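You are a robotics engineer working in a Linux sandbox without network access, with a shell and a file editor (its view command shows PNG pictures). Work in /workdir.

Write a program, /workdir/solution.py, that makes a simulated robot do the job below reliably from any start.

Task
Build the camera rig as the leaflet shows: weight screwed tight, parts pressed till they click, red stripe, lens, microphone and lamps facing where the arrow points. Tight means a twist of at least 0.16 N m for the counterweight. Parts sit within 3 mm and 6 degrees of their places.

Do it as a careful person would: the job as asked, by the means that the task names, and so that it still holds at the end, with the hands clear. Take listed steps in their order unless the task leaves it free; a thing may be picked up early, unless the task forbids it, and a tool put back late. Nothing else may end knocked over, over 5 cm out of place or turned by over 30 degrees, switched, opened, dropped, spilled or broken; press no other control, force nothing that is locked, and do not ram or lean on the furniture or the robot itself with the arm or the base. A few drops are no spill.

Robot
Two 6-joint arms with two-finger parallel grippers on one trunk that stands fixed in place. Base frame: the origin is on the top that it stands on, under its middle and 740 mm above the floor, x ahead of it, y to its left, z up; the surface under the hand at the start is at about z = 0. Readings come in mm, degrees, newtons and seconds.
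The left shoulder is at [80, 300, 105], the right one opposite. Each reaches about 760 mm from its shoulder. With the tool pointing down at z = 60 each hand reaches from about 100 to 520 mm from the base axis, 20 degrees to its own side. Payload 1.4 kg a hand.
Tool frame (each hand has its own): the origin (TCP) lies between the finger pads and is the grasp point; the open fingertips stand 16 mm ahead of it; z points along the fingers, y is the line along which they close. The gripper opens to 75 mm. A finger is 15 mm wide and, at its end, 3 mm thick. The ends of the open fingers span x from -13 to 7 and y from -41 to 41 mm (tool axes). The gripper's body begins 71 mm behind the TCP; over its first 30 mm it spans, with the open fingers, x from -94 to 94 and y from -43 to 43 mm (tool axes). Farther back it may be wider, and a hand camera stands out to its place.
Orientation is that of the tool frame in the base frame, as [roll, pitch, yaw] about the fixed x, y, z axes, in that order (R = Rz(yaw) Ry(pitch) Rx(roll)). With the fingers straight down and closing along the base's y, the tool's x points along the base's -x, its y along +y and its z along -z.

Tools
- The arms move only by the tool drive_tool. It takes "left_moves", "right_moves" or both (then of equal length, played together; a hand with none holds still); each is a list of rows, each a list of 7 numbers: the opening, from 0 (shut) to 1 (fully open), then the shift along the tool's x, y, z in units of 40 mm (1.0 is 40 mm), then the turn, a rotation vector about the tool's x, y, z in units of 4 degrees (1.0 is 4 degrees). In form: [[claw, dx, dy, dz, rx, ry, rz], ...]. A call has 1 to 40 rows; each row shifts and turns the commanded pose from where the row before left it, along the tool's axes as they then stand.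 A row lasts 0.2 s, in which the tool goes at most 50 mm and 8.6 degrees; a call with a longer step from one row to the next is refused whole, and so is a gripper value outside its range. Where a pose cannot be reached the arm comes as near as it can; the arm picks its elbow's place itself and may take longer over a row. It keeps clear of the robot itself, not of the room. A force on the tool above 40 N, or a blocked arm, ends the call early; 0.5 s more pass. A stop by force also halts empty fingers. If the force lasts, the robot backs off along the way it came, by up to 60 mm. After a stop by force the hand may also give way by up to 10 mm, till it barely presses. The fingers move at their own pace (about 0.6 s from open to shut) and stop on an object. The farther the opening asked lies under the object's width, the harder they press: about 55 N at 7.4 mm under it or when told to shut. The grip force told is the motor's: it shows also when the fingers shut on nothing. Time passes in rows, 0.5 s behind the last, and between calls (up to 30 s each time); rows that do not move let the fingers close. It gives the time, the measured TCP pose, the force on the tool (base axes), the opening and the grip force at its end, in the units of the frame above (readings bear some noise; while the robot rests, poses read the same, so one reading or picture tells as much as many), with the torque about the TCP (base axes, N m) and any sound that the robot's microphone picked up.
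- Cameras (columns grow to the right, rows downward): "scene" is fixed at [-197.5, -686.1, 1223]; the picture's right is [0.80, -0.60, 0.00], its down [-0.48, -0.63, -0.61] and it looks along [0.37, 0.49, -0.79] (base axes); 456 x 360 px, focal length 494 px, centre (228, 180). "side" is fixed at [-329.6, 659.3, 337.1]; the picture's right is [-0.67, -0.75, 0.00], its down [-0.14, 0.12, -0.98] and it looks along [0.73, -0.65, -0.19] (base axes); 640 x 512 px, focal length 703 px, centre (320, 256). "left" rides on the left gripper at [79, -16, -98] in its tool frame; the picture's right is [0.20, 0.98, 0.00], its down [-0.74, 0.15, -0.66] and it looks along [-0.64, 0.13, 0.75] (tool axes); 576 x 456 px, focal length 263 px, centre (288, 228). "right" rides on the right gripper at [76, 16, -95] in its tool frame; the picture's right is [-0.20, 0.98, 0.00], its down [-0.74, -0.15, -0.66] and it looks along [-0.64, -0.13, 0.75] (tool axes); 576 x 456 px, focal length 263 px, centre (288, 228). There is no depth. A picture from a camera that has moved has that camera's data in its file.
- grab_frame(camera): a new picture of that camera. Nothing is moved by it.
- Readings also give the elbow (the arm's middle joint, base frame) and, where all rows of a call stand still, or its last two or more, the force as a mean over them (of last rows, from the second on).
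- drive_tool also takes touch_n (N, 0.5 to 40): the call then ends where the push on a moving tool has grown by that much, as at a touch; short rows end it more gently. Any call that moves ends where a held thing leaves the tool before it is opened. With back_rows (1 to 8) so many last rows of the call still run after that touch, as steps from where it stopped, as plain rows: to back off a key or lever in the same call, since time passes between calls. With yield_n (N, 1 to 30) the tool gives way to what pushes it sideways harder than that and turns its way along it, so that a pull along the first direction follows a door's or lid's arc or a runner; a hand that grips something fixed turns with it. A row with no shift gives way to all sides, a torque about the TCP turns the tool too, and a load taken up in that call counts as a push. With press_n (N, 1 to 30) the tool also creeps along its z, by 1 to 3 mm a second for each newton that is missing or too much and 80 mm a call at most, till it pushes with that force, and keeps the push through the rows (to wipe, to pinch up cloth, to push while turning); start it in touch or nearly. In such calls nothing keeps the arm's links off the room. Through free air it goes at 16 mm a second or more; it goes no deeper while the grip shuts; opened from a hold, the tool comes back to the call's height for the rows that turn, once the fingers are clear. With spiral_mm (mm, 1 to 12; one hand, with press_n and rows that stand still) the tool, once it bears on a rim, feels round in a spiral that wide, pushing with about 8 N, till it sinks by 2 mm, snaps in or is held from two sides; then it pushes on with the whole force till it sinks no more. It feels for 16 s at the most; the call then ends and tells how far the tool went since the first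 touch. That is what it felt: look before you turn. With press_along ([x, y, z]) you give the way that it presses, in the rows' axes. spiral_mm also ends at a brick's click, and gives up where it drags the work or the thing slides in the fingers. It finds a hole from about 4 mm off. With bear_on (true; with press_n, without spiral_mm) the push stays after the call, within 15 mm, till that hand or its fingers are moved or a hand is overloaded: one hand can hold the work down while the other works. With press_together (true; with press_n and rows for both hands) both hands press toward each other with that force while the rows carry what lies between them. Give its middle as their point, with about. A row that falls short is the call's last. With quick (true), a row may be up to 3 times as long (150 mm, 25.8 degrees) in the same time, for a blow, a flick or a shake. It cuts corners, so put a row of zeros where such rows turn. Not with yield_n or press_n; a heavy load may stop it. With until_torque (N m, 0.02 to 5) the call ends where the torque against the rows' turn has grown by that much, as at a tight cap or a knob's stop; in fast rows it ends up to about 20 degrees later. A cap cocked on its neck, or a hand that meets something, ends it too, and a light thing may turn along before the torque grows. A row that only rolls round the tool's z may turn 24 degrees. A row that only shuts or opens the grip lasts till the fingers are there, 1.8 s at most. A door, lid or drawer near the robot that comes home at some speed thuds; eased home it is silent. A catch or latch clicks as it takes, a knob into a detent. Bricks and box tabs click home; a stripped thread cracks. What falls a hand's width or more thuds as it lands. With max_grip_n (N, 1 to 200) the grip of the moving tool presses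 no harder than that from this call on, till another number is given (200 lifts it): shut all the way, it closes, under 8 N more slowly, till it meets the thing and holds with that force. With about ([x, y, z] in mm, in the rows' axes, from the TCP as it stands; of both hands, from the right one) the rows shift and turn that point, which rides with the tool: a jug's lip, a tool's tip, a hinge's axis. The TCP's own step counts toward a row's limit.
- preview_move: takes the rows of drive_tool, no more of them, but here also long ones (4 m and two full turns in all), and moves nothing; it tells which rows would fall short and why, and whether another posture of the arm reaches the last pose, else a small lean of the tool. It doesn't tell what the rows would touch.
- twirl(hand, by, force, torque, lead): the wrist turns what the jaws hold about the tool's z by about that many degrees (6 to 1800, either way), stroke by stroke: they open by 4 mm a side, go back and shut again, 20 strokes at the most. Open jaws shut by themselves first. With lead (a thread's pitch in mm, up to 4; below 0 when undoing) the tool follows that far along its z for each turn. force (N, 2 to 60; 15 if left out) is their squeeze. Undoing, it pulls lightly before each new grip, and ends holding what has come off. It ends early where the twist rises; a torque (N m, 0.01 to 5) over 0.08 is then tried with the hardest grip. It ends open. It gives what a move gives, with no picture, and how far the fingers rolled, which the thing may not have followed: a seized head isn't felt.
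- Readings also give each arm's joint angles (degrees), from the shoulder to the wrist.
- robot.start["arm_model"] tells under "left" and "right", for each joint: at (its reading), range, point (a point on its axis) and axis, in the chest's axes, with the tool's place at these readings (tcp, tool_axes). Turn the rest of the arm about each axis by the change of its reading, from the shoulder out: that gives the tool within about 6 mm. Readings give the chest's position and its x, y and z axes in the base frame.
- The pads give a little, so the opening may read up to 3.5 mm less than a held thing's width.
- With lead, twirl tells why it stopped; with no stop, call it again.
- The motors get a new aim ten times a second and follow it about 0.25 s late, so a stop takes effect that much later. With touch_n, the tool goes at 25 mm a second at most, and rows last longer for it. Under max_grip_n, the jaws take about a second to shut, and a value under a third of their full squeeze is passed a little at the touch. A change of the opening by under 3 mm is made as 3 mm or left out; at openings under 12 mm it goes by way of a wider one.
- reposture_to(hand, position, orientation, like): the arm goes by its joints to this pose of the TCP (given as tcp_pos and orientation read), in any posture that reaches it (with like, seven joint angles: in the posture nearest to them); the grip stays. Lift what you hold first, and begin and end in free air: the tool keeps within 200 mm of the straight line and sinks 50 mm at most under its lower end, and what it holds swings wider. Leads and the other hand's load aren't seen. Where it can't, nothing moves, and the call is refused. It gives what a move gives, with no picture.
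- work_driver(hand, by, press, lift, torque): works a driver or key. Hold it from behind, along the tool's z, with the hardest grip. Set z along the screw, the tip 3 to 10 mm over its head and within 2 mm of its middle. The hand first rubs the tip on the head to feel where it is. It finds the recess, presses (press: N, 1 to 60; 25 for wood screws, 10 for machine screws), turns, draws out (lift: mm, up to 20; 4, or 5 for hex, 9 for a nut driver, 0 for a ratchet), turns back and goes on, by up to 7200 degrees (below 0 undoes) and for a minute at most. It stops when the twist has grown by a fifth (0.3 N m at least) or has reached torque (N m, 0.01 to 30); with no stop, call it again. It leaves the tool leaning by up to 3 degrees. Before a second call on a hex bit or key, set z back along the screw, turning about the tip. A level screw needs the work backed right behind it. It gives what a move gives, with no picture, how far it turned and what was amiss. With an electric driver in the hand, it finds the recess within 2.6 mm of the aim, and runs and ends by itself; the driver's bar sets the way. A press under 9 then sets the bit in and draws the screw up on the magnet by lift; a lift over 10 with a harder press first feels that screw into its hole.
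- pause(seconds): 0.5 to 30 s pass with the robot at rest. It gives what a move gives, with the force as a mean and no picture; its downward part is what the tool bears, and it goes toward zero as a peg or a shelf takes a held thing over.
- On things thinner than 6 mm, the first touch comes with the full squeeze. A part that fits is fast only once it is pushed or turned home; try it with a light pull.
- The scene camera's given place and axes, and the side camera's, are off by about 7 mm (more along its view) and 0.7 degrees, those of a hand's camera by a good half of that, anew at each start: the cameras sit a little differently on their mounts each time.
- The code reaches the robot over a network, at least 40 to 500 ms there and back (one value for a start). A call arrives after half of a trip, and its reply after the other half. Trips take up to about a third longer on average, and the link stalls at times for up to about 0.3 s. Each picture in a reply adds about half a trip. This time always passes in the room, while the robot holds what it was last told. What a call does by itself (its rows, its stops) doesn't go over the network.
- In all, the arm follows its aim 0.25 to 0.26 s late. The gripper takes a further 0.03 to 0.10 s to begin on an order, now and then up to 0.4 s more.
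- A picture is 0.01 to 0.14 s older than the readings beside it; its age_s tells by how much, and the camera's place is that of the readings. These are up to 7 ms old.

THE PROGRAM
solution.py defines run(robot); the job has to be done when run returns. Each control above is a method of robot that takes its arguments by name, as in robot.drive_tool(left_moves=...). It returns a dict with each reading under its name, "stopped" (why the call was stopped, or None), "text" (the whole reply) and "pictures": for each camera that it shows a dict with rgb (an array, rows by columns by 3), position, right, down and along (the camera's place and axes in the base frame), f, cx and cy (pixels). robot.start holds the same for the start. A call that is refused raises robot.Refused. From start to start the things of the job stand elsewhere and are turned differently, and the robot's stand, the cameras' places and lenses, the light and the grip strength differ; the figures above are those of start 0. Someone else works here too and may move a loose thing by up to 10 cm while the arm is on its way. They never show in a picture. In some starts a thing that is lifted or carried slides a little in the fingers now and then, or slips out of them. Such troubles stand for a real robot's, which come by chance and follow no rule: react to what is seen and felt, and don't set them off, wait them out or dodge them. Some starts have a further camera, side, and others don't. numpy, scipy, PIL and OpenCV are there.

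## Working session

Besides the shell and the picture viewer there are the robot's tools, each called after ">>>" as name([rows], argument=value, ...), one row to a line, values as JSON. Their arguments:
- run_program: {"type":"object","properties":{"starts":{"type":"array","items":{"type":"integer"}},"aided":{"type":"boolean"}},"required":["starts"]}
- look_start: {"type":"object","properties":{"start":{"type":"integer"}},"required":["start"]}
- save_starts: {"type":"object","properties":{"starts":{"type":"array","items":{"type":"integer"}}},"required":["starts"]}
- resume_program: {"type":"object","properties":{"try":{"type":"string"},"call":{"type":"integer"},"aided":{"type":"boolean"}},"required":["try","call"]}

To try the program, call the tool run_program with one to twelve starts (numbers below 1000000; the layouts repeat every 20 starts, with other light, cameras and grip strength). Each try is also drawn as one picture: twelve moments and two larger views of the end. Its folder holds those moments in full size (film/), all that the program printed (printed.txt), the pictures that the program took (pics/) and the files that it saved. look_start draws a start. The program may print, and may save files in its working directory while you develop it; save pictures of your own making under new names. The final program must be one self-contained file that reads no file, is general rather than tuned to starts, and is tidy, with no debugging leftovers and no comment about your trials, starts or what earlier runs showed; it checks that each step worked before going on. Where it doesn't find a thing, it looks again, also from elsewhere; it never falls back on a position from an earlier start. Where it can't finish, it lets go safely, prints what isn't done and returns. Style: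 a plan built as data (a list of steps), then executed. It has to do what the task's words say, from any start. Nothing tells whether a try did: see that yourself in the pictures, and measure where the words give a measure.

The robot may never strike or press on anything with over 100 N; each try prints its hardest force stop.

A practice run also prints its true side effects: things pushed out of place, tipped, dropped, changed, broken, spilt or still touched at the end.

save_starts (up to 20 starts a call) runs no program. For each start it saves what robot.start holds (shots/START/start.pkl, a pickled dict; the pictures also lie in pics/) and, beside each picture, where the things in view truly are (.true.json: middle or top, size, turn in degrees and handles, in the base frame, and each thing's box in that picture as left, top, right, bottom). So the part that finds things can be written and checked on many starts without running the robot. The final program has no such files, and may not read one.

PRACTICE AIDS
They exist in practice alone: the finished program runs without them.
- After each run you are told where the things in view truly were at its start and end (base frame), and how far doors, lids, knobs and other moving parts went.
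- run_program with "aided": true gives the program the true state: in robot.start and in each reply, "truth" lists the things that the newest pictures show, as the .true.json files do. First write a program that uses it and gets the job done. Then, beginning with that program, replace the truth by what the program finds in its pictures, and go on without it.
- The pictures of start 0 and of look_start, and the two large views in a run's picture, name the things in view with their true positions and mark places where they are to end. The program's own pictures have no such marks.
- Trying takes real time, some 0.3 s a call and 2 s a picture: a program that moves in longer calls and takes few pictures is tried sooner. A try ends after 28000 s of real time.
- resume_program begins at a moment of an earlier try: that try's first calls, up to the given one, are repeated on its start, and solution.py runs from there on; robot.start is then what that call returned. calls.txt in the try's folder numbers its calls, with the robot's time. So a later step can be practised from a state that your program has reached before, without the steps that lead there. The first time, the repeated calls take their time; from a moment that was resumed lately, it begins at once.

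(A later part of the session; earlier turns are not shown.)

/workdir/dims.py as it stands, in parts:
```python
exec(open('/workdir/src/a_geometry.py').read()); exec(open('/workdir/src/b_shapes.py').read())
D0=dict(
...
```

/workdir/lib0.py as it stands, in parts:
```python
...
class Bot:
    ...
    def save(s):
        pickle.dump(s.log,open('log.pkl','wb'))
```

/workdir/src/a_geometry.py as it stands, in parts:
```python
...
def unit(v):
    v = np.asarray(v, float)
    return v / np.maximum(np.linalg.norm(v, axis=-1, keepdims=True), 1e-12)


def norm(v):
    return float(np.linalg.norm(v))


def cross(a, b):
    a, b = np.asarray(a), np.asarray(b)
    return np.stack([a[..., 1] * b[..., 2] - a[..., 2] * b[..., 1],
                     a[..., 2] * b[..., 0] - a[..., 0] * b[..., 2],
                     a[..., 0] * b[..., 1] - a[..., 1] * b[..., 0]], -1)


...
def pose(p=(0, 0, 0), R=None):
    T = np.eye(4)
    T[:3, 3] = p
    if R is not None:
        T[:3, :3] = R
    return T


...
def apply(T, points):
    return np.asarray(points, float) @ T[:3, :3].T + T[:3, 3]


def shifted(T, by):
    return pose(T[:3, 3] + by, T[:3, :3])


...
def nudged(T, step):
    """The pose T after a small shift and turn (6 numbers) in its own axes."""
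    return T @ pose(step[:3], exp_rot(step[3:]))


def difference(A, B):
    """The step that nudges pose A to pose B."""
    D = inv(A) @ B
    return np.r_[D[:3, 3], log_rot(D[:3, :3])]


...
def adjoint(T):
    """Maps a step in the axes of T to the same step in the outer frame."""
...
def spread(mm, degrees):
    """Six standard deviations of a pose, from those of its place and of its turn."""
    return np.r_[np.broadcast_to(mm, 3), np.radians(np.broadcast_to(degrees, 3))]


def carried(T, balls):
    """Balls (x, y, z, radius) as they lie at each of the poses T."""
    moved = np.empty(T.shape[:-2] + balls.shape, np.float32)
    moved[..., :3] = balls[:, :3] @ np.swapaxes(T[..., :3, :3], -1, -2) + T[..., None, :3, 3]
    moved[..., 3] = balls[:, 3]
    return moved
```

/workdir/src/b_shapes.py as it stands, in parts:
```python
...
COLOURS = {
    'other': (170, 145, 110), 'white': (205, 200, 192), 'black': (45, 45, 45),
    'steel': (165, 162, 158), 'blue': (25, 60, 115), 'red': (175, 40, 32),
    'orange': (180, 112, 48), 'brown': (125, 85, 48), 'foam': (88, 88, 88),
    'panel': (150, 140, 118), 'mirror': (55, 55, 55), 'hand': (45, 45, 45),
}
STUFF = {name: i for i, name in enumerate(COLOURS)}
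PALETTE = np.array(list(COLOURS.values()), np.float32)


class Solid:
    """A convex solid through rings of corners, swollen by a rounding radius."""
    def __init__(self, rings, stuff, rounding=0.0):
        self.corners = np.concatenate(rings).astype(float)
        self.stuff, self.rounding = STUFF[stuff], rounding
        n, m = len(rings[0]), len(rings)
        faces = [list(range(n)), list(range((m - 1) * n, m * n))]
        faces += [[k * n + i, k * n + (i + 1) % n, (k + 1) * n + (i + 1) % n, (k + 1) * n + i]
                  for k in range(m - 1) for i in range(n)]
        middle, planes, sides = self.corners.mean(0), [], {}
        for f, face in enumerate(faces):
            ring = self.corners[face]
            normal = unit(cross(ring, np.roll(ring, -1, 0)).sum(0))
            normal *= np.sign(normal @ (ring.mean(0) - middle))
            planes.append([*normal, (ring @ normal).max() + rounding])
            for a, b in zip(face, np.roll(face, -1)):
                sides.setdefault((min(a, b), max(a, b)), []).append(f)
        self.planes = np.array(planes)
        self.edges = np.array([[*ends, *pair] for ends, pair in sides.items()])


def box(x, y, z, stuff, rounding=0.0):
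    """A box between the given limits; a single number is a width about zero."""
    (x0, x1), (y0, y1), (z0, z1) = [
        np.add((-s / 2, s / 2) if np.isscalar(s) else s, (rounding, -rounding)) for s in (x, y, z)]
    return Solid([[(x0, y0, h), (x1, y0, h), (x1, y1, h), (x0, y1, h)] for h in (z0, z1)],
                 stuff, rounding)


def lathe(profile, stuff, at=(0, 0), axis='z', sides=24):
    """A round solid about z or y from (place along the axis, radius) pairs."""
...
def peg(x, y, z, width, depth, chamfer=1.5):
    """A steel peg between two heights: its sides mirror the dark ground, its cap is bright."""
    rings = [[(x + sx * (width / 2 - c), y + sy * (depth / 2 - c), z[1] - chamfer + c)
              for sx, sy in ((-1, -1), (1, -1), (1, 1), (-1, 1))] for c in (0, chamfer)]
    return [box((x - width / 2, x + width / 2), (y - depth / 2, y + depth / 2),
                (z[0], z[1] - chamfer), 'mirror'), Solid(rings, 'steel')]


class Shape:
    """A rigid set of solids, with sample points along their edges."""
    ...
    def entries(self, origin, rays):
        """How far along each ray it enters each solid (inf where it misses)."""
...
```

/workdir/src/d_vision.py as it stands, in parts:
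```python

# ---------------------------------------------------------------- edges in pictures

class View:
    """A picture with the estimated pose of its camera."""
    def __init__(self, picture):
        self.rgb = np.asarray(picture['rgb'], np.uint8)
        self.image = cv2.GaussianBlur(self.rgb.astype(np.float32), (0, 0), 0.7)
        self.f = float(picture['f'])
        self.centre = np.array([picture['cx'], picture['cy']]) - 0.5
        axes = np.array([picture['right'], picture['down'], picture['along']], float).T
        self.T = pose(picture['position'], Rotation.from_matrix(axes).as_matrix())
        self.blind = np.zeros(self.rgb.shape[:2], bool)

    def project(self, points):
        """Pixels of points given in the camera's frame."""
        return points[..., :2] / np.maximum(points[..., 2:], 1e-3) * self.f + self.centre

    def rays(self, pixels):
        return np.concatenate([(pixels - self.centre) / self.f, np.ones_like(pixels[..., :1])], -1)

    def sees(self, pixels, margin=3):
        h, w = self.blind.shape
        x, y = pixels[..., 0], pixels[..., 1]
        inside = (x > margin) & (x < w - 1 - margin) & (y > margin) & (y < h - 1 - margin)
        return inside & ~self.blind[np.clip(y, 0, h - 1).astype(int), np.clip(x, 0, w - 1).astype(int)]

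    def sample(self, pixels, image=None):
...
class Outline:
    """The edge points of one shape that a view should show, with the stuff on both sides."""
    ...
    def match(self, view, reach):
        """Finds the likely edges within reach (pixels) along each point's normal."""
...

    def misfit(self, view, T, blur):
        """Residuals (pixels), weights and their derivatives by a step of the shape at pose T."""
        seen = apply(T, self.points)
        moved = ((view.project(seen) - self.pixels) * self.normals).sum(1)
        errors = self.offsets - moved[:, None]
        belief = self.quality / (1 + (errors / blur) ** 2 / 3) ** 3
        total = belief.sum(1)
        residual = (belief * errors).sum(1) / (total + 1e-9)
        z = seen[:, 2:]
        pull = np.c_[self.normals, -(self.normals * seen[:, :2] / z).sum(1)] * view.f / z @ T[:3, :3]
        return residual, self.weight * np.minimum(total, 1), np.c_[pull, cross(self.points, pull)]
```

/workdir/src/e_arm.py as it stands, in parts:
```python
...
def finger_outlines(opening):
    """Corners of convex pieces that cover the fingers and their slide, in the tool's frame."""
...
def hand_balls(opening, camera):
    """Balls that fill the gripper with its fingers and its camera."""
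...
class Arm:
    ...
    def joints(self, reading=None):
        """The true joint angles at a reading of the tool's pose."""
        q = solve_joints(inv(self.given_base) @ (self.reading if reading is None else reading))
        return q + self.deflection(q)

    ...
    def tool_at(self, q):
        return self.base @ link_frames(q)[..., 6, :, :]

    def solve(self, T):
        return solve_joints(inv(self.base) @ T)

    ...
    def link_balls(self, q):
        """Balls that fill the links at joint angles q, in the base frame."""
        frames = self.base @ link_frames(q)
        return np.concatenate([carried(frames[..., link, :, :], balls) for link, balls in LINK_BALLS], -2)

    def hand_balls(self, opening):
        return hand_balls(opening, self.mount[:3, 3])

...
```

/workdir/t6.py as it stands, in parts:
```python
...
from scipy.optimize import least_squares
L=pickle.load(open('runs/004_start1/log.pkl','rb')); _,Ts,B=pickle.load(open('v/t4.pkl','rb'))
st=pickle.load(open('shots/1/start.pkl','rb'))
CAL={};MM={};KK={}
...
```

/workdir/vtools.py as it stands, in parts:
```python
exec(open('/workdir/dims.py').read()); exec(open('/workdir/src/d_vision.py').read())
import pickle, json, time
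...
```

```bash
cd /workdir && cat > src/c_parts.py <<'EOF'


# ---------------------------------------------------------------- the things on the table

BOARD_TOP = 10.0


class Grip:
    """A way to pinch a part: the pads' middle, the axis they close along and the width there."""

    def __init__(self, point, axis, width, cost=0.0, spare=22.0, force=200.0, shallow=(0, 4, 8)):
        self.point, self.axis, self.width, self.cost = np.array(point, float), axis, width, cost
        self.opening, self.force, self.shallow = min(width + spare, FULL_OPENING), force, shallow

    def poses(self):
        """Tool poses in the part's frame, all round the closing axis, each with its cost."""
        for tilt, flip, back in itertools.product(range(-180, 180, 15), (1, -1), self.shallow):
            z, y = rot(self.axis, tilt) @ -EZ, flip * self.axis
            yield (pose(self.point - back * z, np.c_[cross(y, z), y, z]),
                   self.cost + 0.08 * back + 0.5 * (min(abs(tilt), 90) / 60) ** 2)


class Part:
    """A kind of thing, in its own frame: x is its width, -y its front, z = 0 its underside."""

    def __init__(self, solids, grips=(), turns=1, allowance=0.0):
        self.shape = Shape(solids)
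        self.symmetries = np.array([pose(R=rot(EZ, 360 * k / turns)) for k in range(turns)])
        self.boxes = np.array([(s.corners.min(0), s.corners.max(0)) for s in solids])
        self.roundings = np.array([s.rounding + allowance for s in solids])
        self.skin = Skin(self.shape)
        self.balls = np.pad(np.r_[self.skin.points, self.shape.points[::8]], ((0, 0), (0, 1)))
        grasps = [(grip, T, cost) for grip in grips for T, cost in grip.poses() if self.admits(grip, T)]
        self.grips = [grip for grip, _, _ in grasps]
        self.grasps = np.array([T for _, T, _ in grasps])
        self.costs = np.array([cost for _, _, cost in grasps])

    def admits(self, grip, T):
        """Whether the hand can come in to this grasp and shut without meeting the part elsewhere."""
        for opening, back in ((grip.width + 5, 0), (grip.opening, 12), (grip.opening, 30)):
            balls = carried(T @ pose(-back * EZ), hand_balls(opening, np.array([80, 0, -97])))
            if (self.shape.clearance(balls[:, :3]) - balls[:, 3]).min() < 1.5:
                return False
        return True

    def resting(self, R, xy, height):
        """The pose with rotation R whose middle is above xy and whose lowest point is at height."""
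        low = min((s.corners @ R[2]).min() - s.rounding for s in self.shape.solids)
        return pose((*(xy - (R @ self.shape.middle)[:2]), height - low), R)


def make_parts():
    arrow = [[(0, -76.6, z), (16.3, -55.5, z), (-16.3, -55.5, z)] for z in (16.8, 17.2)]
    channels = [box(sorted((side * x0, side * x1)), (-12.3, y), (40.3, 87.8), 'black')
                for side in (-1, 1) for x0, x1, y in ((31.8, 35, -3.8), (27, 31.8, -9.5))]
    return {
        'board': Part([box(799, 299, (0, BOARD_TOP), 'white', 2)], turns=2),
        'foot': Part([box(149.6, 179.6, (-1, 17), 'black', 3.6), *peg(0, -15, (17, 35.3), 14, 14),
                      lathe([(17, 4.3), (30, 4.3), (31, 3.3)], 'steel', (0, 62), sides=12), Solid(arrow, 'red')]),
        'weight': Part([lathe([(0, 23), (1, 24), (30, 24), (32, 22)], 'steel'),
                        lathe([(8.2, 24.2), (24, 24.2)], 'black')],
                       [Grip((0, 0, 20), EY, 48, spare=27, shallow=(0, 6))], turns=24),
        'column': Part([box(25.6, 25.6, (0, 99.4), 'blue', 0.8), *peg(0, 0, (99.4, 109.7), 16, 16)],
                       [Grip((0, 0, 78), EY, 26, spare=30, shallow=(0, 7))], turns=4),
        'rail': Part([box(280, 30, (-0.3, 16.1), 'black', 2.4), *peg(0, 0, (16.1, 24.5), 21.5, 15.8),
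                      *peg(115, 0, (16.1, 27.8), 12, 12), *peg(-115, 0, (16.1, 27.8), 12, 12),
                      box(278.6, (-15.2, -14.8), (5.8, 10.2), 'red')],
                     [Grip((0, 0, 17), EY, 30, shallow=(1.5, 4, 7))]),
        'camera': Part([box(100, (-20.3, 19.5), (0, 65.4), 'black', 4.5), *peg(0, -0.4, (65.4, 73.5), 12, 12),
                        lathe([(65.4, 7.8), (70.2, 7.8)], 'mirror', (35.4, 1.6), sides=16),
                        lathe([(70.2, 7.8), (71.2, 6.8)], 'steel', (35.4, 1.6), sides=16),
                        lathe([(65.4, 3.9), (68.4, 3.9)], 'red', (-36, -4.5), sides=12),
                        lathe([(-20.3, 24.7), (-58, 24.7)], 'black', (8.2, 34.4), 'y'),
                        lathe([(-54, 25), (-51.4, 25)], 'red', (8.2, 34.4), 'y')],
                       [Grip((-33, 0, 50), EY, 40, shallow=(0, 8)), Grip((8.2, -38, 38), EX, 50, 0.5, shallow=(0,))]),
        'microphone': Part([box(21.4, 29, (0, 19), 'red', 1),
                            lathe([(-44.3, 10.7), (-37.4, 14.8), (-3.3, 14.8)], 'foam', (0, 29.8), 'y', 16),
                            lathe([(-3.3, 10.4), (31.4, 10.4)], 'black', (0, 29.8), 'y', 16)],
                           [Grip((0, -12, 30), EX, 30, shallow=(0, 6)), Grip((0, 10, 26), EX, 21, shallow=(0, 6))]),
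        'lamp': Part([box(27.5, 27.5, (0, 40.3), 'black', 1.5), box(69.8, (-3.8, 11.9), (40.3, 96), 'black', 1.8),
                      box(58.6, (-4.2, -3.8), (44.3, 91.8), 'panel'), *channels,
                      box(70, (-12.3, -3.8), (40.3, 43.8), 'black')],
                     [Grip((0, 4, 84), EY, 16, shallow=(0, 6)), Grip((0, 0, 20), EX, 27.5, 0.3, shallow=(0, 6)),
                      Grip((0, 0, 20), EY, 27.5, 0.3, shallow=(0, 6)), Grip((0, 2, 72), EX, 70, 1.5, shallow=(0, 8))]),
        'filter': Part([box(62, 4, (0, 54.4), 'orange'), box(23.4, 4, (54.4, 69.8), 'orange')],
                       [Grip((0, 0, 68), EY, 4, shallow=(0, 4)), Grip((0, 0, 68), EX, 23.4, shallow=(2, 5, 8))], turns=2),
        'stand': Part([box(80, 84, (0, 4), 'brown'), box(80, (-42, -27.3), (4, 16), 'brown'),
                       box(80, (27.3, 42), (4, 16), 'brown'), box(80, 45.4, (4, 16), 'brown')], turns=2),
        'leaflet': Part([Solid([[(x, 0, 0), (x, 150, 265), (x, 193, 0)] for x in (-210, 210)], 'white')], allowance=6),
        'tub': Part([box(280, 166, (0, 60), 'white', 4)], turns=2, allowance=4),
    }
EOF
cat >> src/b_shapes.py <<'EOF'


class Skin:
    """Even sample points on a shape's surface, with the area each shows to each direction."""

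    def __init__(self, shape, count=160):
        chance = np.random.default_rng(0)
        points, normals, stuff = [], [], []
        density = 15 * count / shape.radius ** 2 / 6
        for solid in shape.solids:
            for plane, face in zip(solid.planes, solid.faces):
                ring = solid.swollen(face, plane[:3])
                for a, b in zip(ring[1:], ring[2:]):
                    many = chance.poisson(density * norm(cross(a - ring[0], b - ring[0])) / 2)
                    points += list(chance.dirichlet((1, 1, 1), many) @ np.array([ring[0], a, b]))
                    normals += [plane[:3]] * many
                    stuff += [solid.stuff] * many
        points, normals, stuff = np.array(points), np.array(normals), np.array(stuff)
        outer = shape.clearance(points + 0.1 * normals) > 0
        points, normals, stuff = points[outer], normals[outer], stuff[outer]
        features = np.c_[points, 0.2 * shape.radius * normals, 0.3 * shape.radius * stuff]
        features[stuff == STUFF['red'], :3] *= 2.5
        chosen, distance, nearest = [0], np.full(len(points), np.inf), np.zeros(len(points), int)
        for k in range(count):
            new = np.linalg.norm(features - features[chosen[-1]], axis=1)
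            nearest[new < distance], distance = k, np.minimum(new, distance)
            chosen.append(distance.argmax())
        chosen, area = chosen[:-1], np.bincount(nearest, minlength=count) / density
        self.points = np.array([points[nearest == k].mean(0) for k in range(count)])
        self.normals, self.stuff = normals[chosen], stuff[chosen]
        self.areas = np.zeros((len(DIRECTIONS), count), np.float32)
        for row, direction in zip(self.areas, DIRECTIONS):
            eye = shape.middle + 1e4 * direction
            open_to_view = shape.entries(eye, points[chosen] - eye).min(1) > 1 - 1e-4
            row[:] = area * np.maximum(self.normals @ direction, 0) * open_to_view
EOF
python - <<'EOF'
s=open('/workdir/src/b_shapes.py').read()
s=s.replace("""        self.planes = np.array(planes)
        self.edges = np.array([[*ends, *pair] for ends, pair in sides.items()])
""","""        self.faces, self.planes = faces, np.array(planes)
        self.edges = np.array([[*ends, *pair] for ends, pair in sides.items()])

    def swollen(self, face, normal):
        \"\"\"The corners of a face, moved out to the rounded surface.\"\"\"
        ring = self.corners[face]
        return ring + self.rounding * (normal + 0.7 * np.sign(np.round(ring - ring.mean(0), 6)))
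""")
s=s.replace("""PALETTE = np.array(list(COLOURS.values()), np.float32)
""","""PALETTE = np.array(list(COLOURS.values()), np.float32)
DIRECTIONS = np.array([(np.sqrt(1 - z * z) * np.cos(2.4 * k), np.sqrt(1 - z * z) * np.sin(2.4 * k), z)
                       for k, z in enumerate(np.linspace(-0.997, 0.997, 300))])
""")
open('/workdir/src/b_shapes.py','w').write(s)
EOF
cat > src/f_world.py <<'EOF'


# ---------------------------------------------------------------- where everything is


class Body:
    """One thing. Its pose T is given in its parent's frame: the base, a hand or another body."""

    def __init__(self, name, part):
        self.name, self.part, self.shape = name, part, part.shape
        self.T = self.parent = self.slots = None

    def correct(self, step):
        if self.T is not None:
            self.T = nudged(self.T, step)

    def place(self):
        return self.T if self.parent is None else self.parent.place() @ self.T

    def middle(self):
        return apply(self.place(), self.shape.middle)

    def jacobian(self, size):
        J = np.zeros((6, size)) if self.parent is None else adjoint(inv(self.T)) @ self.parent.jacobian(size)
        J[:, self.slots] += np.eye(6)
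        return J


class World:
    """A joint estimate (a Kalman filter) of the arms' errors and the bodies' poses."""

    def __init__(self, robot):
        self.robot = robot
        self.members, self.bodies, self.cov = [], [], np.zeros((0, 0))
        self.arms = [self.add(Arm(name, robot.start), Arm.SPREAD) for name in ('left', 'right')]
        for arm in self.arms:
            J = arm.jacobian(len(self.cov))[:3]
            self.cov = self.posterior(J.T @ J / 3.0 ** 2)

    def add(self, member, deviations):
        size = len(self.cov)
        member.slots = np.arange(size, size + len(deviations))
        self.cov = np.pad(self.cov, (0, len(deviations)))
        self.cov[member.slots, member.slots] = np.square(deviations)
        self.members.append(member)
        return member

    def new_body(self, name, part):
        self.bodies.append(self.add(Body(name, part), np.zeros(6)))
        return self.bodies[-1]

    def known(self):
        return [body for body in self.bodies if body.T is not None]

    def held_by(self, arm):
        return next((body for body in self.known() if body.parent is arm), None)

    def put(self, body, T, deviations, parent=None):
        """Sets a body's pose afresh; the deviations are along and about its parent's axes."""
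        body.T, body.parent = T, parent
        self.cov[body.slots], self.cov[:, body.slots] = 0, 0
        self.loosen(body, deviations)

    def loosen(self, body, deviations):
        A = adjoint(pose(R=body.T[:3, :3].T))
        self.cov[np.ix_(body.slots, body.slots)] += A @ np.diag(np.square(deviations)) @ A.T

    def posterior(self, information):
        cov = np.linalg.solve(np.eye(len(self.cov)) + self.cov @ information, self.cov)
        return (cov + cov.T) / 2

    def read(self, reply):
        """Takes in new readings. An arm's leftover error fades as it moves."""
        for arm in self.arms:
            before = arm.reading
            arm.read(reply)
            distance, angle = gap(before, arm.reading)
            keep, rest = np.exp(-distance / 250 - angle / 40 - 0.01), arm.slots[Arm.REST]
            arm.errors[Arm.REST] *= keep
            self.cov[rest] *= keep
            self.cov[:, rest] *= keep
            self.cov[rest, rest] += (1 - keep ** 2) * Arm.REST_SPREAD ** 2

    def snap(self, arm):
        """A new view from a hand's camera."""
        view = View(self.robot.grab_frame(camera=arm.name)['pictures'][arm.name])
        arm.reading = view.T @ inv(arm.given_mount)
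        view.arm, view.reading, view.T = arm, arm.reading, arm.place() @ arm.mount
        balls = np.concatenate([arm.link_balls(arm.joints())[:-3]] + [a.balls() for a in self.arms if a is not arm])
        doubt = np.sqrt(self.cov.diagonal()[arm.slots[Arm.MOUNT]][:3].max())
        view.hide([apply(inv(arm.mount), piece) for piece in finger_outlines(arm.opening)],
                  carried(inv(view.T), balls), int(4 + 4 * doubt))
        return view

    def links(self, arm, bodies):
        """Each body's pose in the arm's camera, and its step for a step of each unknown."""
        size, back = len(self.cov), inv(arm.place() @ arm.mount)
        camera = adjoint(inv(arm.mount)) @ arm.jacobian(size)
        camera[:, arm.slots[Arm.MOUNT]] += np.eye(6)
        seen = [back @ body.place() for body in bodies]
        return seen, [body.jacobian(size) - adjoint(inv(T)) @ camera for body, T in zip(bodies, seen)]

    def shift(self, step):
        for member in self.members:
            member.correct(step[member.slots])

    def fit(self, view, hints=()):
        """Updates the estimate by the edges in a new view; hints give bodies' rough poses in the camera.

        Returns for each body how much of its outline should show, and what share of that does."""
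        arm, bodies, size = view.arm, self.known(), len(self.cov)
        moved, information = np.zeros(size), np.zeros((size, size))
        seen, links = self.links(arm, bodies)
        if hints:
            pull = np.zeros(size)
            for body, T in hints:
                k, weight = bodies.index(body), np.diag(spread(1.5, 1.5) ** -2)
                information += links[k].T @ weight @ links[k]
                pull += links[k].T @ weight @ difference(seen[k], T)
            moved = self.posterior(information) @ pull
            self.shift(moved)
        shown, fitting = {}, {body: True for body in bodies}
        for stage in range(5):
            seen, links = self.links(arm, bodies)
            scene = [(body.shape, T) for body, T in zip(bodies, seen)]
            cov, outlines, blurs = self.posterior(information), {}, {}
            for k, body in enumerate(bodies):
                outline = Outline(view, scene, k)
                if outline.weight.sum() > 2:
                    doubt = outline.doubt(view, seen[k], links[k] @ cov @ links[k].T)
                    blurs[k] = np.clip(1.5 * doubt, (1.6, 1.2, 0.9, 0.7, 0.7)[stage], 9)
                    outline.match(view, int(1 + 2.6 * blurs[k]))
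                    outlines[k] = outline
            for _ in range(3):
                information, pull = np.zeros((size, size)), np.zeros(size)
                for k, outline in outlines.items():
                    if fitting[bodies[k]]:
                        H, g = outline.evidence(view, seen[k], blurs[k], bodies[k].shape.radius)
                        information += links[k].T @ H @ links[k]
                        pull += links[k].T @ g
                step = self.posterior(information) @ (pull + information @ moved) - moved
                self.shift(step)
                moved += step
                seen = [nudged(T, link @ step) for T, link in zip(seen, links)]
            shown = {bodies[k]: outline.support(view, seen[k]) for k, outline in outlines.items()}
            if stage >= 2:
                fitting.update({body: share > 0.4 for body, (_, share) in shown.items()})
            if stage >= 3 and max(blurs.values(), default=0) < 0.8:
                break
        self.cov = self.posterior(information)
        view.T = arm.place() @ arm.mount
        return shown
EOF
python - <<'EOF'
s=open('/workdir/src/d_vision.py').read()
s=s.replace("""        self.blind = np.zeros(self.rgb.shape[:2], bool)

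""","""        self.blind = np.zeros(self.rgb.shape[:2], bool)
        self.arm = self.reading = None

    def hide(self, pieces, balls, margin):
        \"\"\"Marks as blind what convex pieces and balls cover, both given in the camera's frame.\"\"\"
        h, w = self.blind.shape
        rays = unit(self.rays(np.mgrid[1.5:w:4, 1.5:h:4].T))
        along = rays @ balls[:, :3].T
        covered = (along > 0) & ((balls[:, :3] ** 2).sum(1) - along ** 2 < (balls[:, 3] + 6) ** 2)
        mask = cv2.resize(covered.any(2).astype(np.uint8), (w, h), interpolation=cv2.INTER_NEAREST)
        for piece in pieces:
            cv2.fillConvexPoly(mask, cv2.convexHull(self.project(piece).round().astype(np.int32)), 1)
        self.blind = cv2.dilate(mask, cv2.getStructuringElement(cv2.MORPH_ELLIPSE, (2 * margin + 1,) * 2)) > 0

""")
s=s[:s.index("    def misfit(self")]+'''    def slopes(self, view, T):
        """How far each point moves along its normal (pixels) for a step of the shape at pose T."""
        seen = apply(T, self.points)
        z = seen[:, 2:]
        pull = np.c_[self.normals, -(self.normals * seen[:, :2] / z).sum(1)] * view.f / z @ T[:3, :3]
        return np.c_[pull, cross(self.points, pull)]

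    def doubt(self, view, T, cov):
        """The outline's standard deviation in pixels, given that of the pose."""
        J = self.slopes(view, T)
        return float(np.sqrt(np.average(((J @ cov) * J).sum(1), weights=self.weight)))

    def residuals(self, view, T, blur):
        """Each point's distance from its edge (pixels), and how far that edge is believed."""
        moved = ((view.project(apply(T, self.points)) - self.pixels) * self.normals).sum(1)
        errors = self.offsets - moved[:, None]
        belief = self.quality / (1 + (errors / blur) ** 2 / 3) ** 3
        total = belief.sum(1)
        return (belief * errors).sum(1) / (total + 1e-9), np.minimum(total, 1)

    def evidence(self, view, T, blur, radius):
        """Information matrix and pull on the pose. However many edges, they only tell so much."""
        residual, belief = self.residuals(view, T, blur)
        J, weight = self.slopes(view, T), self.weight * belief / blur ** 2
        H, g = J.T @ (J * weight[:, None]), J.T @ (weight * residual)
        floor = 0.3 * (blur / 0.7) ** 1.5 * max(1, norm(T[:3, 3]) / 300)
        damping = np.linalg.inv(np.eye(6) + H * np.repeat([floor, floor / radius], 3) ** 2)
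        return damping @ H, damping @ g

    def support(self, view, T):
        """The length of outline that should show clearly, and the share of it that does."""
        weight = self.weight * np.where(self.faint, 0.1, 1)
        belief = self.residuals(view, T, 1.6)[1]
        return float(weight.sum()), float(weight @ np.minimum(2 * belief, 1) / weight.sum())
'''
open('/workdir/src/d_vision.py','w').write(s)
EOF
cat > src/h_planning.py <<'EOF'


# ---------------------------------------------------------------- planning moves

HOME = np.array([0, -15, 81, 84, 0, 0], float)
BACK_OFF = 55.0
ENOUGH_ROOM = 25.0


class Failure(Exception):
    """A step that could not be done."""


class Room:
    """What one arm has to keep clear of, as rounded boxes, above the table."""

    def __init__(self, world, arm, without=()):
        self.arm, self.boxes = arm, []
        for body in world.known():
            if body not in without and body.parent is not arm:
                for (low, high), rounding in zip(body.part.boxes, body.part.roundings):
                    self.add(body.place(), low, high, rounding)
        self.add(pose(), (-60, -40, 0), (40, 40, 600), 25)
        for other in world.arms:
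            self.add(other.base, (-20, -25, -100), (30, 25, 10), 30)
            if other is not arm:
                self.add(other.place(), (-80, -45, -190), (90, 45, 0), 25)
                for ball in other.link_balls(other.joints()):
                    self.add(pose(), ball[:3], ball[:3], ball[3] + 10)

    def add(self, T, low, high, rounding):
        middle, half = apply(T, np.add(low, high) / 2), np.subtract(high, low) / 2
        reach = np.abs(T[:3, :3]) @ half + rounding + ENOUGH_ROOM
        self.boxes.append([np.float32(v) for v in (middle, T[:3, :3], half, rounding, reach)])

    def clearance(self, balls, table=True):
        """The least distance from each set of balls to anything, up to ENOUGH_ROOM."""
        low, high = (balls[..., :3] - balls[..., 3:]).min(1), (balls[..., :3] + balls[..., 3:]).max(1)
        least = np.minimum(low[:, 2] if table else np.full(len(balls), np.inf), ENOUGH_ROOM)
        for middle, R, half, rounding, reach in self.boxes:
            near = np.flatnonzero(((low < middle + reach) & (high > middle - reach)).all(1) & (least > -5))
            if len(near):
                out = np.abs((balls[near, :, :3] - middle).reshape(-1, 3) @ R) - half
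                deepest = np.minimum(np.maximum(np.maximum(out[:, 0], out[:, 1]), out[:, 2]), 0)
                np.maximum(out, 0, out=out)
                distance = (np.sqrt(np.einsum('ij,ij->i', out, out)) + deepest).reshape(len(near), -1)
                least[near] = np.minimum(least[near], (distance - balls[near, :, 3]).min(1) - rounding)
        return least

    def arm_clearance(self, q, balls):
        """The clearance of the links and of these balls on the tool, at each of the joint angles q."""
        return np.minimum(self.clearance(self.arm.link_balls(q)), self.clearance(carried(self.arm.tool_at(q), balls)))

    def route(self, goal, balls):
        """Joint angles to go through, so that the arm and the balls on its tool stay clear."""
        arm, start = self.arm, self.arm.joints()
        ends = self.arm_clearance(np.array([start, goal]), balls)

        def raised(q, share):
            return q + share * (HOME - q) * [0, 1, 1, 1, 1, 0]

        def above(q, height):
            higher = arm.solve(shifted(arm.tool_at(q), height * EZ))
            return higher if arm.margin(higher) > 0 else raised(q, height / 200)

        def slack(corners):
            q = np.concatenate([joint_steps(arm, a, b, 14, 5) for a, b in zip(corners, corners[1:])])
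            tips = arm.tool_at(np.r_[[start, goal], q])[:, :3, 3]
            away = np.linalg.norm(tips[2:, None] - tips[:2], axis=2)
            needed = np.minimum((np.minimum(0.8 * ends, ends - 1) + 0.15 * away).min(1), ENOUGH_ROOM - 5)
            return (self.arm_clearance(q, balls) - needed).min()

        chance = np.random.default_rng(0)
        options = [[]] + [[raised((start + goal) / 2, share)] for share in (0.3, 0.6)]
        options += [[above(start, height), above(goal, height)] for height in (50, 100)]
        options += [[raised(start, share), raised(goal, share)] for share in (0.3, 0.6, 1)]
        options += [[above(start, 70), raised(start, share), raised(goal, share), above(goal, 70)] for share in (0.7, 1)]
        options += [[raised(q, chance.uniform(0, 1.2)) + chance.normal(0, [12, 8, 8, 12, 15, 25]) for q in (start, goal)]
                    for _ in range(150)]
        best, most = None, -10
        for vias in options:
            if all(arm.margin(q) > 0 for q in vias):
                room = slack([start, *vias, goal])
                if room > most:
                    best, most = [start, *vias, goal], room
                if room >= 0:
                    break
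        if best is None:
            raise Failure(f'no clear way for the {arm.name} arm')
        return best

    def grasp_costs(self, part, places, lift, wanted=True):
        """For each place of a part and each grasp: the cost of taking it there, and in which of its like poses."""
        arm = self.arm
        tools = places[:, None, None] @ part.symmetries[:, None] @ part.grasps
        index = np.nonzero(np.broadcast_to(wanted, tools.shape[:3]) & (tools[..., 2, 2] < 0.3))
        tools, grasp = tools[index], index[2]
        backed = [tools @ pose(-share * BACK_OFF * EZ) for share in (0.4, 1)]
        q = arm.solve(np.array([tools, pose(lift * EZ) @ tools, *backed]))
        margin, room = arm.margin(q).min(0), np.full(len(tools), ENOUGH_ROOM)
        openings = np.array([grip.opening for grip in part.grips])[grasp]
        for opening in np.unique(openings):
            for stage, allowance in zip(q, (0, 2, 2, 5)):
                live = np.flatnonzero((openings == opening) & (margin > 0) & (room > 1))
                if len(live):
                    clear = self.arm_clearance(stage[live], arm.hand_balls(opening))
                    room[live] = np.minimum(room[live], clear - allowance)
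        strain = 6 / (np.abs(margin) + 3) + 4 / (np.abs(room) + 2) + 8 / (q[0, :, 2] + 1)
        costs = np.full((len(places), len(part.symmetries), len(part.grasps)), np.inf)
        costs[index] = np.where((margin > 0) & (room > 1), strain, np.inf)
        return costs.min(1), costs.argmin(1)


def joint_steps(arm, start, goal, mm, degrees):
    """Joint angles from start (left out) to goal, in steps of the tool no longer than given."""
    shares = np.linspace(0, 1, 25)
    tools = arm.tool_at(start + shares[:, None] * (goal - start))
    steps = np.array([gap(a, b) for a, b in zip(tools, tools[1:])]) / (mm, degrees)
    effort = np.r_[0, np.cumsum(steps.max(1) + 1e-6)]
    marks = np.linspace(0, effort[-1], int(np.ceil(effort[-1])) + 1)[1:]
    return start + np.interp(marks, effort, shares)[:, None] * (goal - start)
EOF
cat > load.py <<'EOF'
import glob,pickle,json,time,sys
for _f in sorted(glob.glob('/workdir/src/*.py')): exec(compile(open(_f).read(),_f,'exec'))
exec(compile(open('/workdir/devlib.py').read(),'devlib.py','exec'))
EOF
cat > devlib.py <<'EOF'

import pickle, time
from PIL import Image
np.set_printoptions(precision=2,suppress=True,linewidth=180)
NAMES={'rig foot':'foot','lamp filter':'filter','counterweight':'weight','column':'column','cross rail':'rail','camera':'camera','microphone':'microphone','video lamp':'lamp','filter stand':'stand','prep board':'board','camera rig leaflet':'leaflet','napkin tub':'tub','towel tub':'tub','laundry tub':'tub'}
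def truth_pose(t,parts):
    part=parts[NAMES[t['name']]]; R=rot(EZ,t['yaw'])
    return pose(np.array(t['centre'])-R@part.shape.middle,R)
def draw(view,scene,s=2,creases=False,box=None,gamma=0.7,ks=None):
    a=(255*(view.rgb/255.)**gamma).astype(np.uint8); a[view.blind]=a[view.blind]*[1,.8,.8]
    a=cv2.resize(a,None,fx=s,fy=s,interpolation=cv2.INTER_CUBIC)
    for k in (range(len(scene)) if ks is None else ks):
        o=Outline(view,scene,k,creases,2000)
        for p,f in zip(o.pixels,o.faint):
            cv2.circle(a,tuple(np.round(((p+.5)*s-.5)*16).astype(int)),12 if s>1.5 else 6,(0,255,255) if f else (0,255,0),-1,cv2.LINE_AA,4)
    a=a[::-1,::-1]
    if box: a=a[int(box[1]*s):int(box[3]*s),int(box[0]*s):int(box[2]*s)]
    return np.ascontiguousarray(a)
def tile(ims,out='/workdir/v/a.png',W=1800):
    x=y=hh=0; pos=[]
    for im in ims:
        if x+im.shape[1]>W: x=0;y+=hh;hh=0
        pos.append((x,y)); x+=im.shape[1]; hh=max(hh,im.shape[0])
    O=Image.new('RGB',(max(p[0]+im.shape[1] for p,im in zip(pos,ims)),y+hh))
    for im,p in zip(ims,pos): O.paste(Image.fromarray(im),p)
    O.save(out)
def overlay(world,view,s=1,**k):
    return draw(view,[(b.shape,inv(view.T)@b.place()) for b in world.known()],s,**k)
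def rpy(T): return np.r_[T[:3,3],Rotation.from_matrix(T[:3,:3]).as_euler('xyz',degrees=True)].round(1)
def dd(d): return np.r_[d[:3],np.degrees(d[3:])].round(2)
EOF
cat > t9.py <<'EOF'
from load import *
t=time.time(); P=make_parts(); print(time.time()-t)
for n,p in P.items(): print(n,len(p.grasps),len(p.balls),p.skin.areas.sum(1).mean(),[ (g.width,sum(x is g for x in p.grips)) for g in dict.fromkeys(p.grips)])
print(len(hand_balls(50,np.array([80,0,-97.]))))
L=pickle.load(open('runs/004_start1/log.pkl','rb')); _,Ts,B=pickle.load(open('v/t4.pkl','rb')) if 0 else (0,0,0)
class R:
    start=pickle.load(open('shots/1/start.pkl','rb'))
    def grab_frame(s,camera): return {'pictures':{camera:s.pic}}
r=R(); w=World(r)
seen={}
for f in glob.glob('shots/1/pics/*.true.json'):
    for t in json.load(open(f))['things']:
        if t['name'] in NAMES: seen[t['name']+str(t['centre'])]=t
for t in seen.values():
    n=NAMES[t['name']]
    if n in('leaflet','tub'): continue
    w.put(w.new_body(n,P[n]),truth_pose(t,P),spread((1,1,.2),(.1,.1,1)))
ims=[]
for i,l in enumerate(L):
    if l['cam'] not in('left','right'): continue
    w.read(l['state']); r.pic=l['pic']; arm=w.arms[l['cam']=='right']; t=time.time()
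    v=w.snap(arm); T0=v.T; sh=w.fit(v)
    print(i,l['cam'],'%.2f'%(time.time()-t),dd(difference(T0,v.T)),' '.join('%s:%d/%.2f'%(b.name[:3],*x) for b,x in sh.items()))
    ims.append(overlay(w,v))
for a in w.arms: print(a.errors.reshape(6,6),np.sqrt(w.cov.diagonal()[a.slots]).reshape(6,6))
tile(ims[:3]+ims[-3:])
EOF
python t9.py
```

```text
4.519719123840332
board 0 343 122187.79 []
foot 0 243 15491.015 []
weight 96 241 2094.7683 [(48, 96)]
column 42 195 2974.5186 [(26, 42)]
rail 48 290 6157.2534 [(30, 48)]
camera 66 278 6993.124 [(40, 54), (50, 12)]
microphone 117 228 2122.2969 [(30, 96), (21, 21)]
lamp 205 261 4385.222 [(16, 16), (27.5, 50), (27.5, 64), (70, 75)]
filter 116 186 2116.4941 [(4, 68), (23.4, 48)]
stand 0 244 4667.5234 []
leaflet 0 276 93840.67 []
tub 0 240 35131.152 []
121
0 left 0.54 [-0.37  0.23  0.1  -0.12  0.11  0.01] foo:195/0.04 fil:2/0.96 wei:39/0.15 col:45/0.00 rai:298/0.22 sta:23/0.18 boa:154/0.07
1 left 0.25 [ 0.33 -0.54  0.33 -0.13 -0.5  -0.16] foo:163/0.55 wei:50/0.79 col:6/0.59 rai:198/0.06 boa:148/0.02
2 left 0.26 [-0.01  0.01  0.03 -0.01 -0.01  0.01] foo:254/0.26 col:4/0.17 rai:273/0.11 boa:165/0.05
3 left 0.45 [-0.97 -1.28 -1.63 -0.2  -0.66 -0.55] foo:182/0.11 fil:31/0.00 wei:79/0.16 col:124/0.26 rai:171/0.08 cam:91/0.28 lam:147/0.07 lam:16/0.19 sta:47/0.27 boa:204/0.17
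4 left 0.35 [ 3.14  2.24 -3.58  0.8  -0.68 -0.74] foo:194/0.99 wei:20/0.92 col:2/1.00 rai:287/0.45 cam:3/0.76 boa:140/0.54
5 left 0.32 [ 0.18 -0.37  0.09 -0.19 -0.09 -0.21] foo:22/1.00 col:54/0.31 rai:96/0.26 cam:91/0.24 mic:61/0.07 boa:189/0.62
6 left 0.38 [-0.53  2.06  1.24 -0.93  0.33 -0.17] foo:122/0.21 fil:13/0.22 fil:20/0.42 wei:34/0.44 col:123/0.46 rai:133/0.22 cam:206/0.28 mic:86/0.19 sta:11/0.35 boa:79/0.12
7 left 0.38 [-4.06  2.23  0.16 -1.12  0.65  0.71] foo:152/0.97 fil:9/0.74 fil:10/0.82 wei:30/1.00 col:99/0.32 rai:284/0.99 lam:11/0.96 sta:16/0.94 boa:154/1.00
8 left 0.43 [-0.09  1.83 -0.75  0.48  0.33  0.15] foo:108/0.92 col:113/0.97 rai:294/1.00 cam:83/0.96 mic:18/1.00 boa:103/1.00
9 left 0.31 [-0.41  0.88  0.63  0.02 -0.18 -0.04] foo:130/0.95 col:87/0.93 rai:298/0.99 cam:121/0.91 mic:26/0.93 boa:175/1.00
10 left 0.20 [ 0.56  0.07  1.95 -0.08  0.03  0.06] foo:104/0.99 col:18/0.52 rai:111/0.99 cam:33/0.66 boa:104/1.00
11 left 0.23 [ 0.2   0.3  -0.07  0.03 -0.02  0.01] foo:157/1.00 col:12/0.92 rai:304/0.80 cam:78/0.87 boa:96/1.00
12 left 0.31 [-2.37  1.44  0.74  0.01  0.13  0.21] foo:112/0.95 fil:3/0.43 fil:11/0.82 wei:34/0.99 col:3/0.89 rai:160/0.99 lam:18/0.96 sta:28/0.89 boa:99/0.99
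13 left 0.29 [-0.38  0.43  0.34  0.23  0.07  0.08] foo:208/1.00 wei:28/1.00 rai:250/0.91 lam:2/1.00 boa:86/1.00
14 left 0.29 [ 0.32  0.36  0.21  0.01 -0.03 -0.07] foo:121/1.00 fil:27/0.61 fil:22/0.67 wei:79/0.98 rai:296/0.86 lam:70/0.98 lam:2/1.00 sta:77/0.97 boa:110/1.00
15 left 0.31 [-1.07 -0.37 -0.17 -0.04  0.11  0.05] foo:153/0.98 fil:3/0.96 wei:49/1.00 col:94/0.94 rai:75/0.94 cam:185/0.80 mic:36/0.99 lam:99/0.99 lam:22/1.00 sta:9/0.92 boa:151/0.83
16 left 0.23 [ 0.16  0.08  0.31 -0.03  0.14 -0.15] foo:82/0.87 col:140/0.86 rai:270/1.00 cam:160/0.91 mic:25/0.99 boa:138/0.88
17 left 0.27 [ 0.18  0.3  -0.19  0.09 -0.15  0.  ] foo:31/0.97 col:75/0.89 rai:123/0.96 cam:187/0.72 mic:88/0.92 lam:44/0.98 lam:6/1.00 boa:46/1.00
18 right 0.30 [ 4.85  1.4   3.78 -0.07 -2.63  0.68] foo:128/0.54 fil:33/0.03 col:40/0.97 rai:180/0.60 cam:4/0.90 mic:79/0.69 sta:90/0.02 boa:97/0.75
19 right 0.25 [ 0.54 -2.89 -0.62 -0.09 -0.15  0.5 ] foo:214/0.55 wei:14/0.89 col:13/1.00 rai:269/0.79 boa:144/0.99
20 right 0.27 [ 0.8  -1.87 -2.27  0.61 -0.15  0.28] foo:235/0.84 wei:39/1.00 col:15/0.88 rai:186/0.62 mic:40/0.68 boa:205/0.59
21 right 0.23 [-0.41 -1.29 -0.83  0.   -0.04  0.01] foo:251/0.72 rai:261/0.91 boa:203/1.00
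22 right 0.31 [-1.07 -2.84 -2.75 -0.32  0.05 -0.26] foo:233/0.93 wei:105/0.67 col:95/0.82 rai:169/0.98 cam:82/0.88 mic:6/1.00 lam:131/0.66 boa:89/1.00
23 right 0.28 [ 0.86  0.24  1.39  0.03 -0.74  0.1 ] fil:25/0.86 fil:18/0.86 wei:34/0.96 rai:196/0.85 lam:109/0.99 lam:156/1.00 sta:32/0.82 boa:268/0.98
24 right 0.44 [ 0.26  0.32 -0.28 -0.11  0.    0.32] foo:134/0.98 fil:46/0.94 wei:98/0.94 rai:97/0.65 mic:29/0.94 lam:76/0.93 lam:224/0.97 sta:57/0.96 boa:88/0.96
25 right 0.77 [ 1.19 -0.37  0.87 -0.04  0.03 -0.1 ] foo:135/0.99 fil:10/1.00 fil:29/0.73 wei:81/0.92 col:40/0.95 rai:80/0.75 cam:24/0.90 lam:75/0.95 lam:140/0.91 sta:55/1.00 boa:113/0.96
26 right 0.52 [-0.33  0.11 -0.59  0.13  0.23  0.34] fil:47/0.54 fil:63/0.82 rai:213/0.99 lam:73/1.00 lam:119/0.97 sta:118/0.83 boa:167/1.00
27 right 0.34 [-0.12 -0.33  0.28 -0.   -0.04  0.07] foo:65/0.94 fil:52/0.81 fil:39/0.93 wei:18/0.67 lam:54/0.99 lam:91/1.00 sta:96/0.77 boa:154/1.00
28 right 0.54 [ 0.12 -0.87  0.28 -0.01 -0.1  -0.1 ] fil:45/0.92 fil:43/0.88 wei:80/0.76 lam:54/0.98 lam:109/0.74 sta:124/0.76 boa:182/1.00
29 right 0.35 [ 0.25  0.02 -0.08  0.11 -0.   -0.07] fil:28/0.95 fil:57/0.93 lam:85/0.97 lam:139/0.96 sta:95/0.77 boa:123/1.00
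30 right 0.43 [-0.58 -0.56 -0.27 -0.07 -0.03  0.18] foo:6/1.00 fil:19/0.97 rai:204/0.80 lam:98/0.89 lam:133/0.98 sta:42/1.00 boa:101/1.00
31 right 0.26 [ 0.78 -0.95  0.29 -0.07 -0.1  -0.15] fil:65/0.71 fil:44/0.61 wei:47/0.63 lam:46/1.00 lam:26/1.00 sta:110/0.70 boa:145/1.00
32 right 0.35 [-0.86 -0.83 -0.97 -0.06 -0.1   0.16] foo:116/0.99 fil:18/1.00 fil:54/0.46 wei:69/0.86 col:31/0.97 rai:9/0.95 cam:26/0.85 lam:79/1.00 lam:148/0.95 sta:85/0.82 boa:85/0.99
[[  0.13  -0.64  -0.98  -3.09   0.4   -1.4 ]
 [  0.     0.05  -0.04   0.03   0.04  -0.  ]
 [  0.    -0.01  -0.02  -0.02   0.11  -0.  ]
 [-17.52   2.05  -3.54   0.    -0.     0.  ]
 [ -0.48   5.29   0.96  -0.     0.01   0.  ]
 [  0.    -0.01  -0.02   0.     0.     0.  ]] [[0.5  0.44 0.9  0.85 0.14 0.51]
 [0.   0.03 0.11 0.26 0.34 0.4 ]
 [0.   0.2  0.2  0.25 0.12 0.21]
 [1.79 1.14 3.65 0.   0.   0.01]
 [1.13 1.27 1.23 0.   0.01 0.01]
 [0.8  0.8  0.8  0.   0.   0.  ]]
[[ 0.21 -0.21 -0.04  1.08  0.69  2.83]
 [ 0.    0.05 -0.01  0.25  0.03  0.02]
 [ 0.   -0.   -0.    0.01  0.1   0.12]
 [ 4.04 -0.71 -3.13 -0.   -0.01  0.  ]
 [-1.14 -4.6  -1.46  0.01 -0.   -0.  ]
 [ 0.75 -0.44 -0.29 -0.   -0.    0.  ]] [[0.51 0.55 0.97 0.91 0.16 0.51]
 [0.   0.05 0.11 0.23 0.34 0.4 ]
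 [0.   0.2  0.2  0.25 0.09 0.23]
 [1.28 1.21 4.   0.   0.   0.01]
 [1.14 1.02 1.   0.   0.01 0.01]
 [0.54 0.53 0.47 0.   0.   0.  ]]
```

```bash
cd /workdir && cat > t10.py <<'EOF'
from load import *
st=pickle.load(open('shots/1/start.pkl','rb'))
A=[Arm(h,st) for h in('left','right')]
rng=np.random.default_rng(1)
q=np.round(rng.uniform([-70,-45,20,-20,-45,-108],[45,40,130,92,45,108],(60000,6))/5)*5
a=A[0]; T=a.tool_at(q); b=np.concatenate([carried(T,a.hand_balls(75)),a.link_balls(q)[:,4:]],1)
ok=((b[...,2]-b[...,3]).min(1)>185)&((b[...,0]+b[...,3]-.56*b[...,2]).max(1)<425)&((b[:,:121,0]).min(1)>130)&((b[...,1]-b[...,3]).min(1)>-170)&(a.margin(q)>8)&(T[:,2,2]<-.45)
q=q[ok][:3000]; print(len(q))
G=np.array([(x,y,30) for x in range(150,700,35) for y in range(-665,666,35)],float)
W=np.where((abs(G[:,1])<540)&(G[:,0]<620),1,.4)*np.where((abs(G[:,1])<250)&(G[:,0]<450),1.5,1)
MIR=np.array([-1,1,1,1,-1,-1])
info=[]
for a,m in zip(A,(1,MIR)):
    v=View(st['pictures'][a.name]); v.hide([apply(inv(a.mount),p) for p in finger_outlines(75)],np.array([[0,0,-999.,1]]),25)
    C=a.tool_at(q*m)@a.mount; I=[]
    for c in C:
        X=apply(inv(c),G); vis=v.sees(v.project(X),25)&(X[:,2]>50); d=G-c[:3,3]; r=np.linalg.norm(d,axis=1); d=d/r[:,None]
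        I.append((vis*np.minimum(1,(420/r)**3)*(d[:,2]<-.4))[:,None,None]*(np.eye(3)-d[:,:,None]*d[:,None]))
    info.append(np.array(I,np.float32))
info=info[0]+info[1]
def score(H): return (np.log(np.linalg.det(H+.05*np.eye(3,dtype=np.float32)))*W).sum(-1)
ch=[]
for k in range(7): ch.append(score(info+info[ch].sum(0)).argmax())
for rep in range(1):
    for k in range(7): ch[k]=score(info+info[ch[:k]+ch[k+1:]].sum(0)).argmax()
print(q[ch].astype(int).tolist())
for c in ch: print(rpy(A[0].tool_at(q[c])),(A[0].tool_at(q[c])@A[0].mount)[:3,3])
print((np.trace(info[ch].sum(0),axis1=1,axis2=2)/2).reshape(16,-1).round(0).astype(int)[::2,::2])
EOF
python t10.py
```

```text
3000
[[-60, -15, 80, 90, -15, 105], [-45, 5, 70, 70, 40, -45], [5, -10, 75, 90, 25, 95], [40, -15, 85, 90, 0, 85], [30, -30, 95, 80, 15, 70], [-50, 5, 65, 60, 5, 105], [-65, -15, 95, 80, -35, 105]]
[275.2  95.3 268.9 158.3 -19.6  22.1] [299.63 160.14 375.69]
[ 225.6  -50.6  267.  -128.9    1.9  167.8] [158.7   31.26 338.01]
[370.3 296.6 252.9 151.   20.2  79.1] [329.44 408.38 298.11]
[236.3 505.4 219.3 160.1   1.7 134.7] [143.78 530.32 303.14]
[273.5 419.9 230.8 149.5  23.3 128.8] [159.12 461.   268.78]
[385.7 -44.9 306.7 130.3  -8.3  26.5] [412.34  63.04 368.68]
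[293.7 106.5 233.3 166.1 -37.5  21.1] [287.43 145.92 354.14]
[[0 0 0 2 2 1 2 2 2 3 3 2 2 2 1 2 2 0 0 0]
 [0 0 2 2 2 2 4 3 3 6 6 3 3 4 2 2 2 2 0 0]
 [0 2 2 1 1 3 5 4 5 7 7 5 4 5 3 1 1 2 2 0]
 [1 2 2 3 2 4 5 6 6 6 6 6 6 5 4 2 3 2 2 1]
 [1 1 2 3 3 3 4 5 5 7 7 6 5 5 3 3 3 2 1 1]
 [1 1 1 3 3 3 3 3 4 4 4 4 3 3 3 3 3 1 1 1]
 [1 1 1 2 2 2 3 2 2 3 3 2 2 3 2 2 2 1 1 1]
 [1 1 1 1 2 2 2 1 1 1 1 1 1 2 2 2 1 1 1 1]]
```

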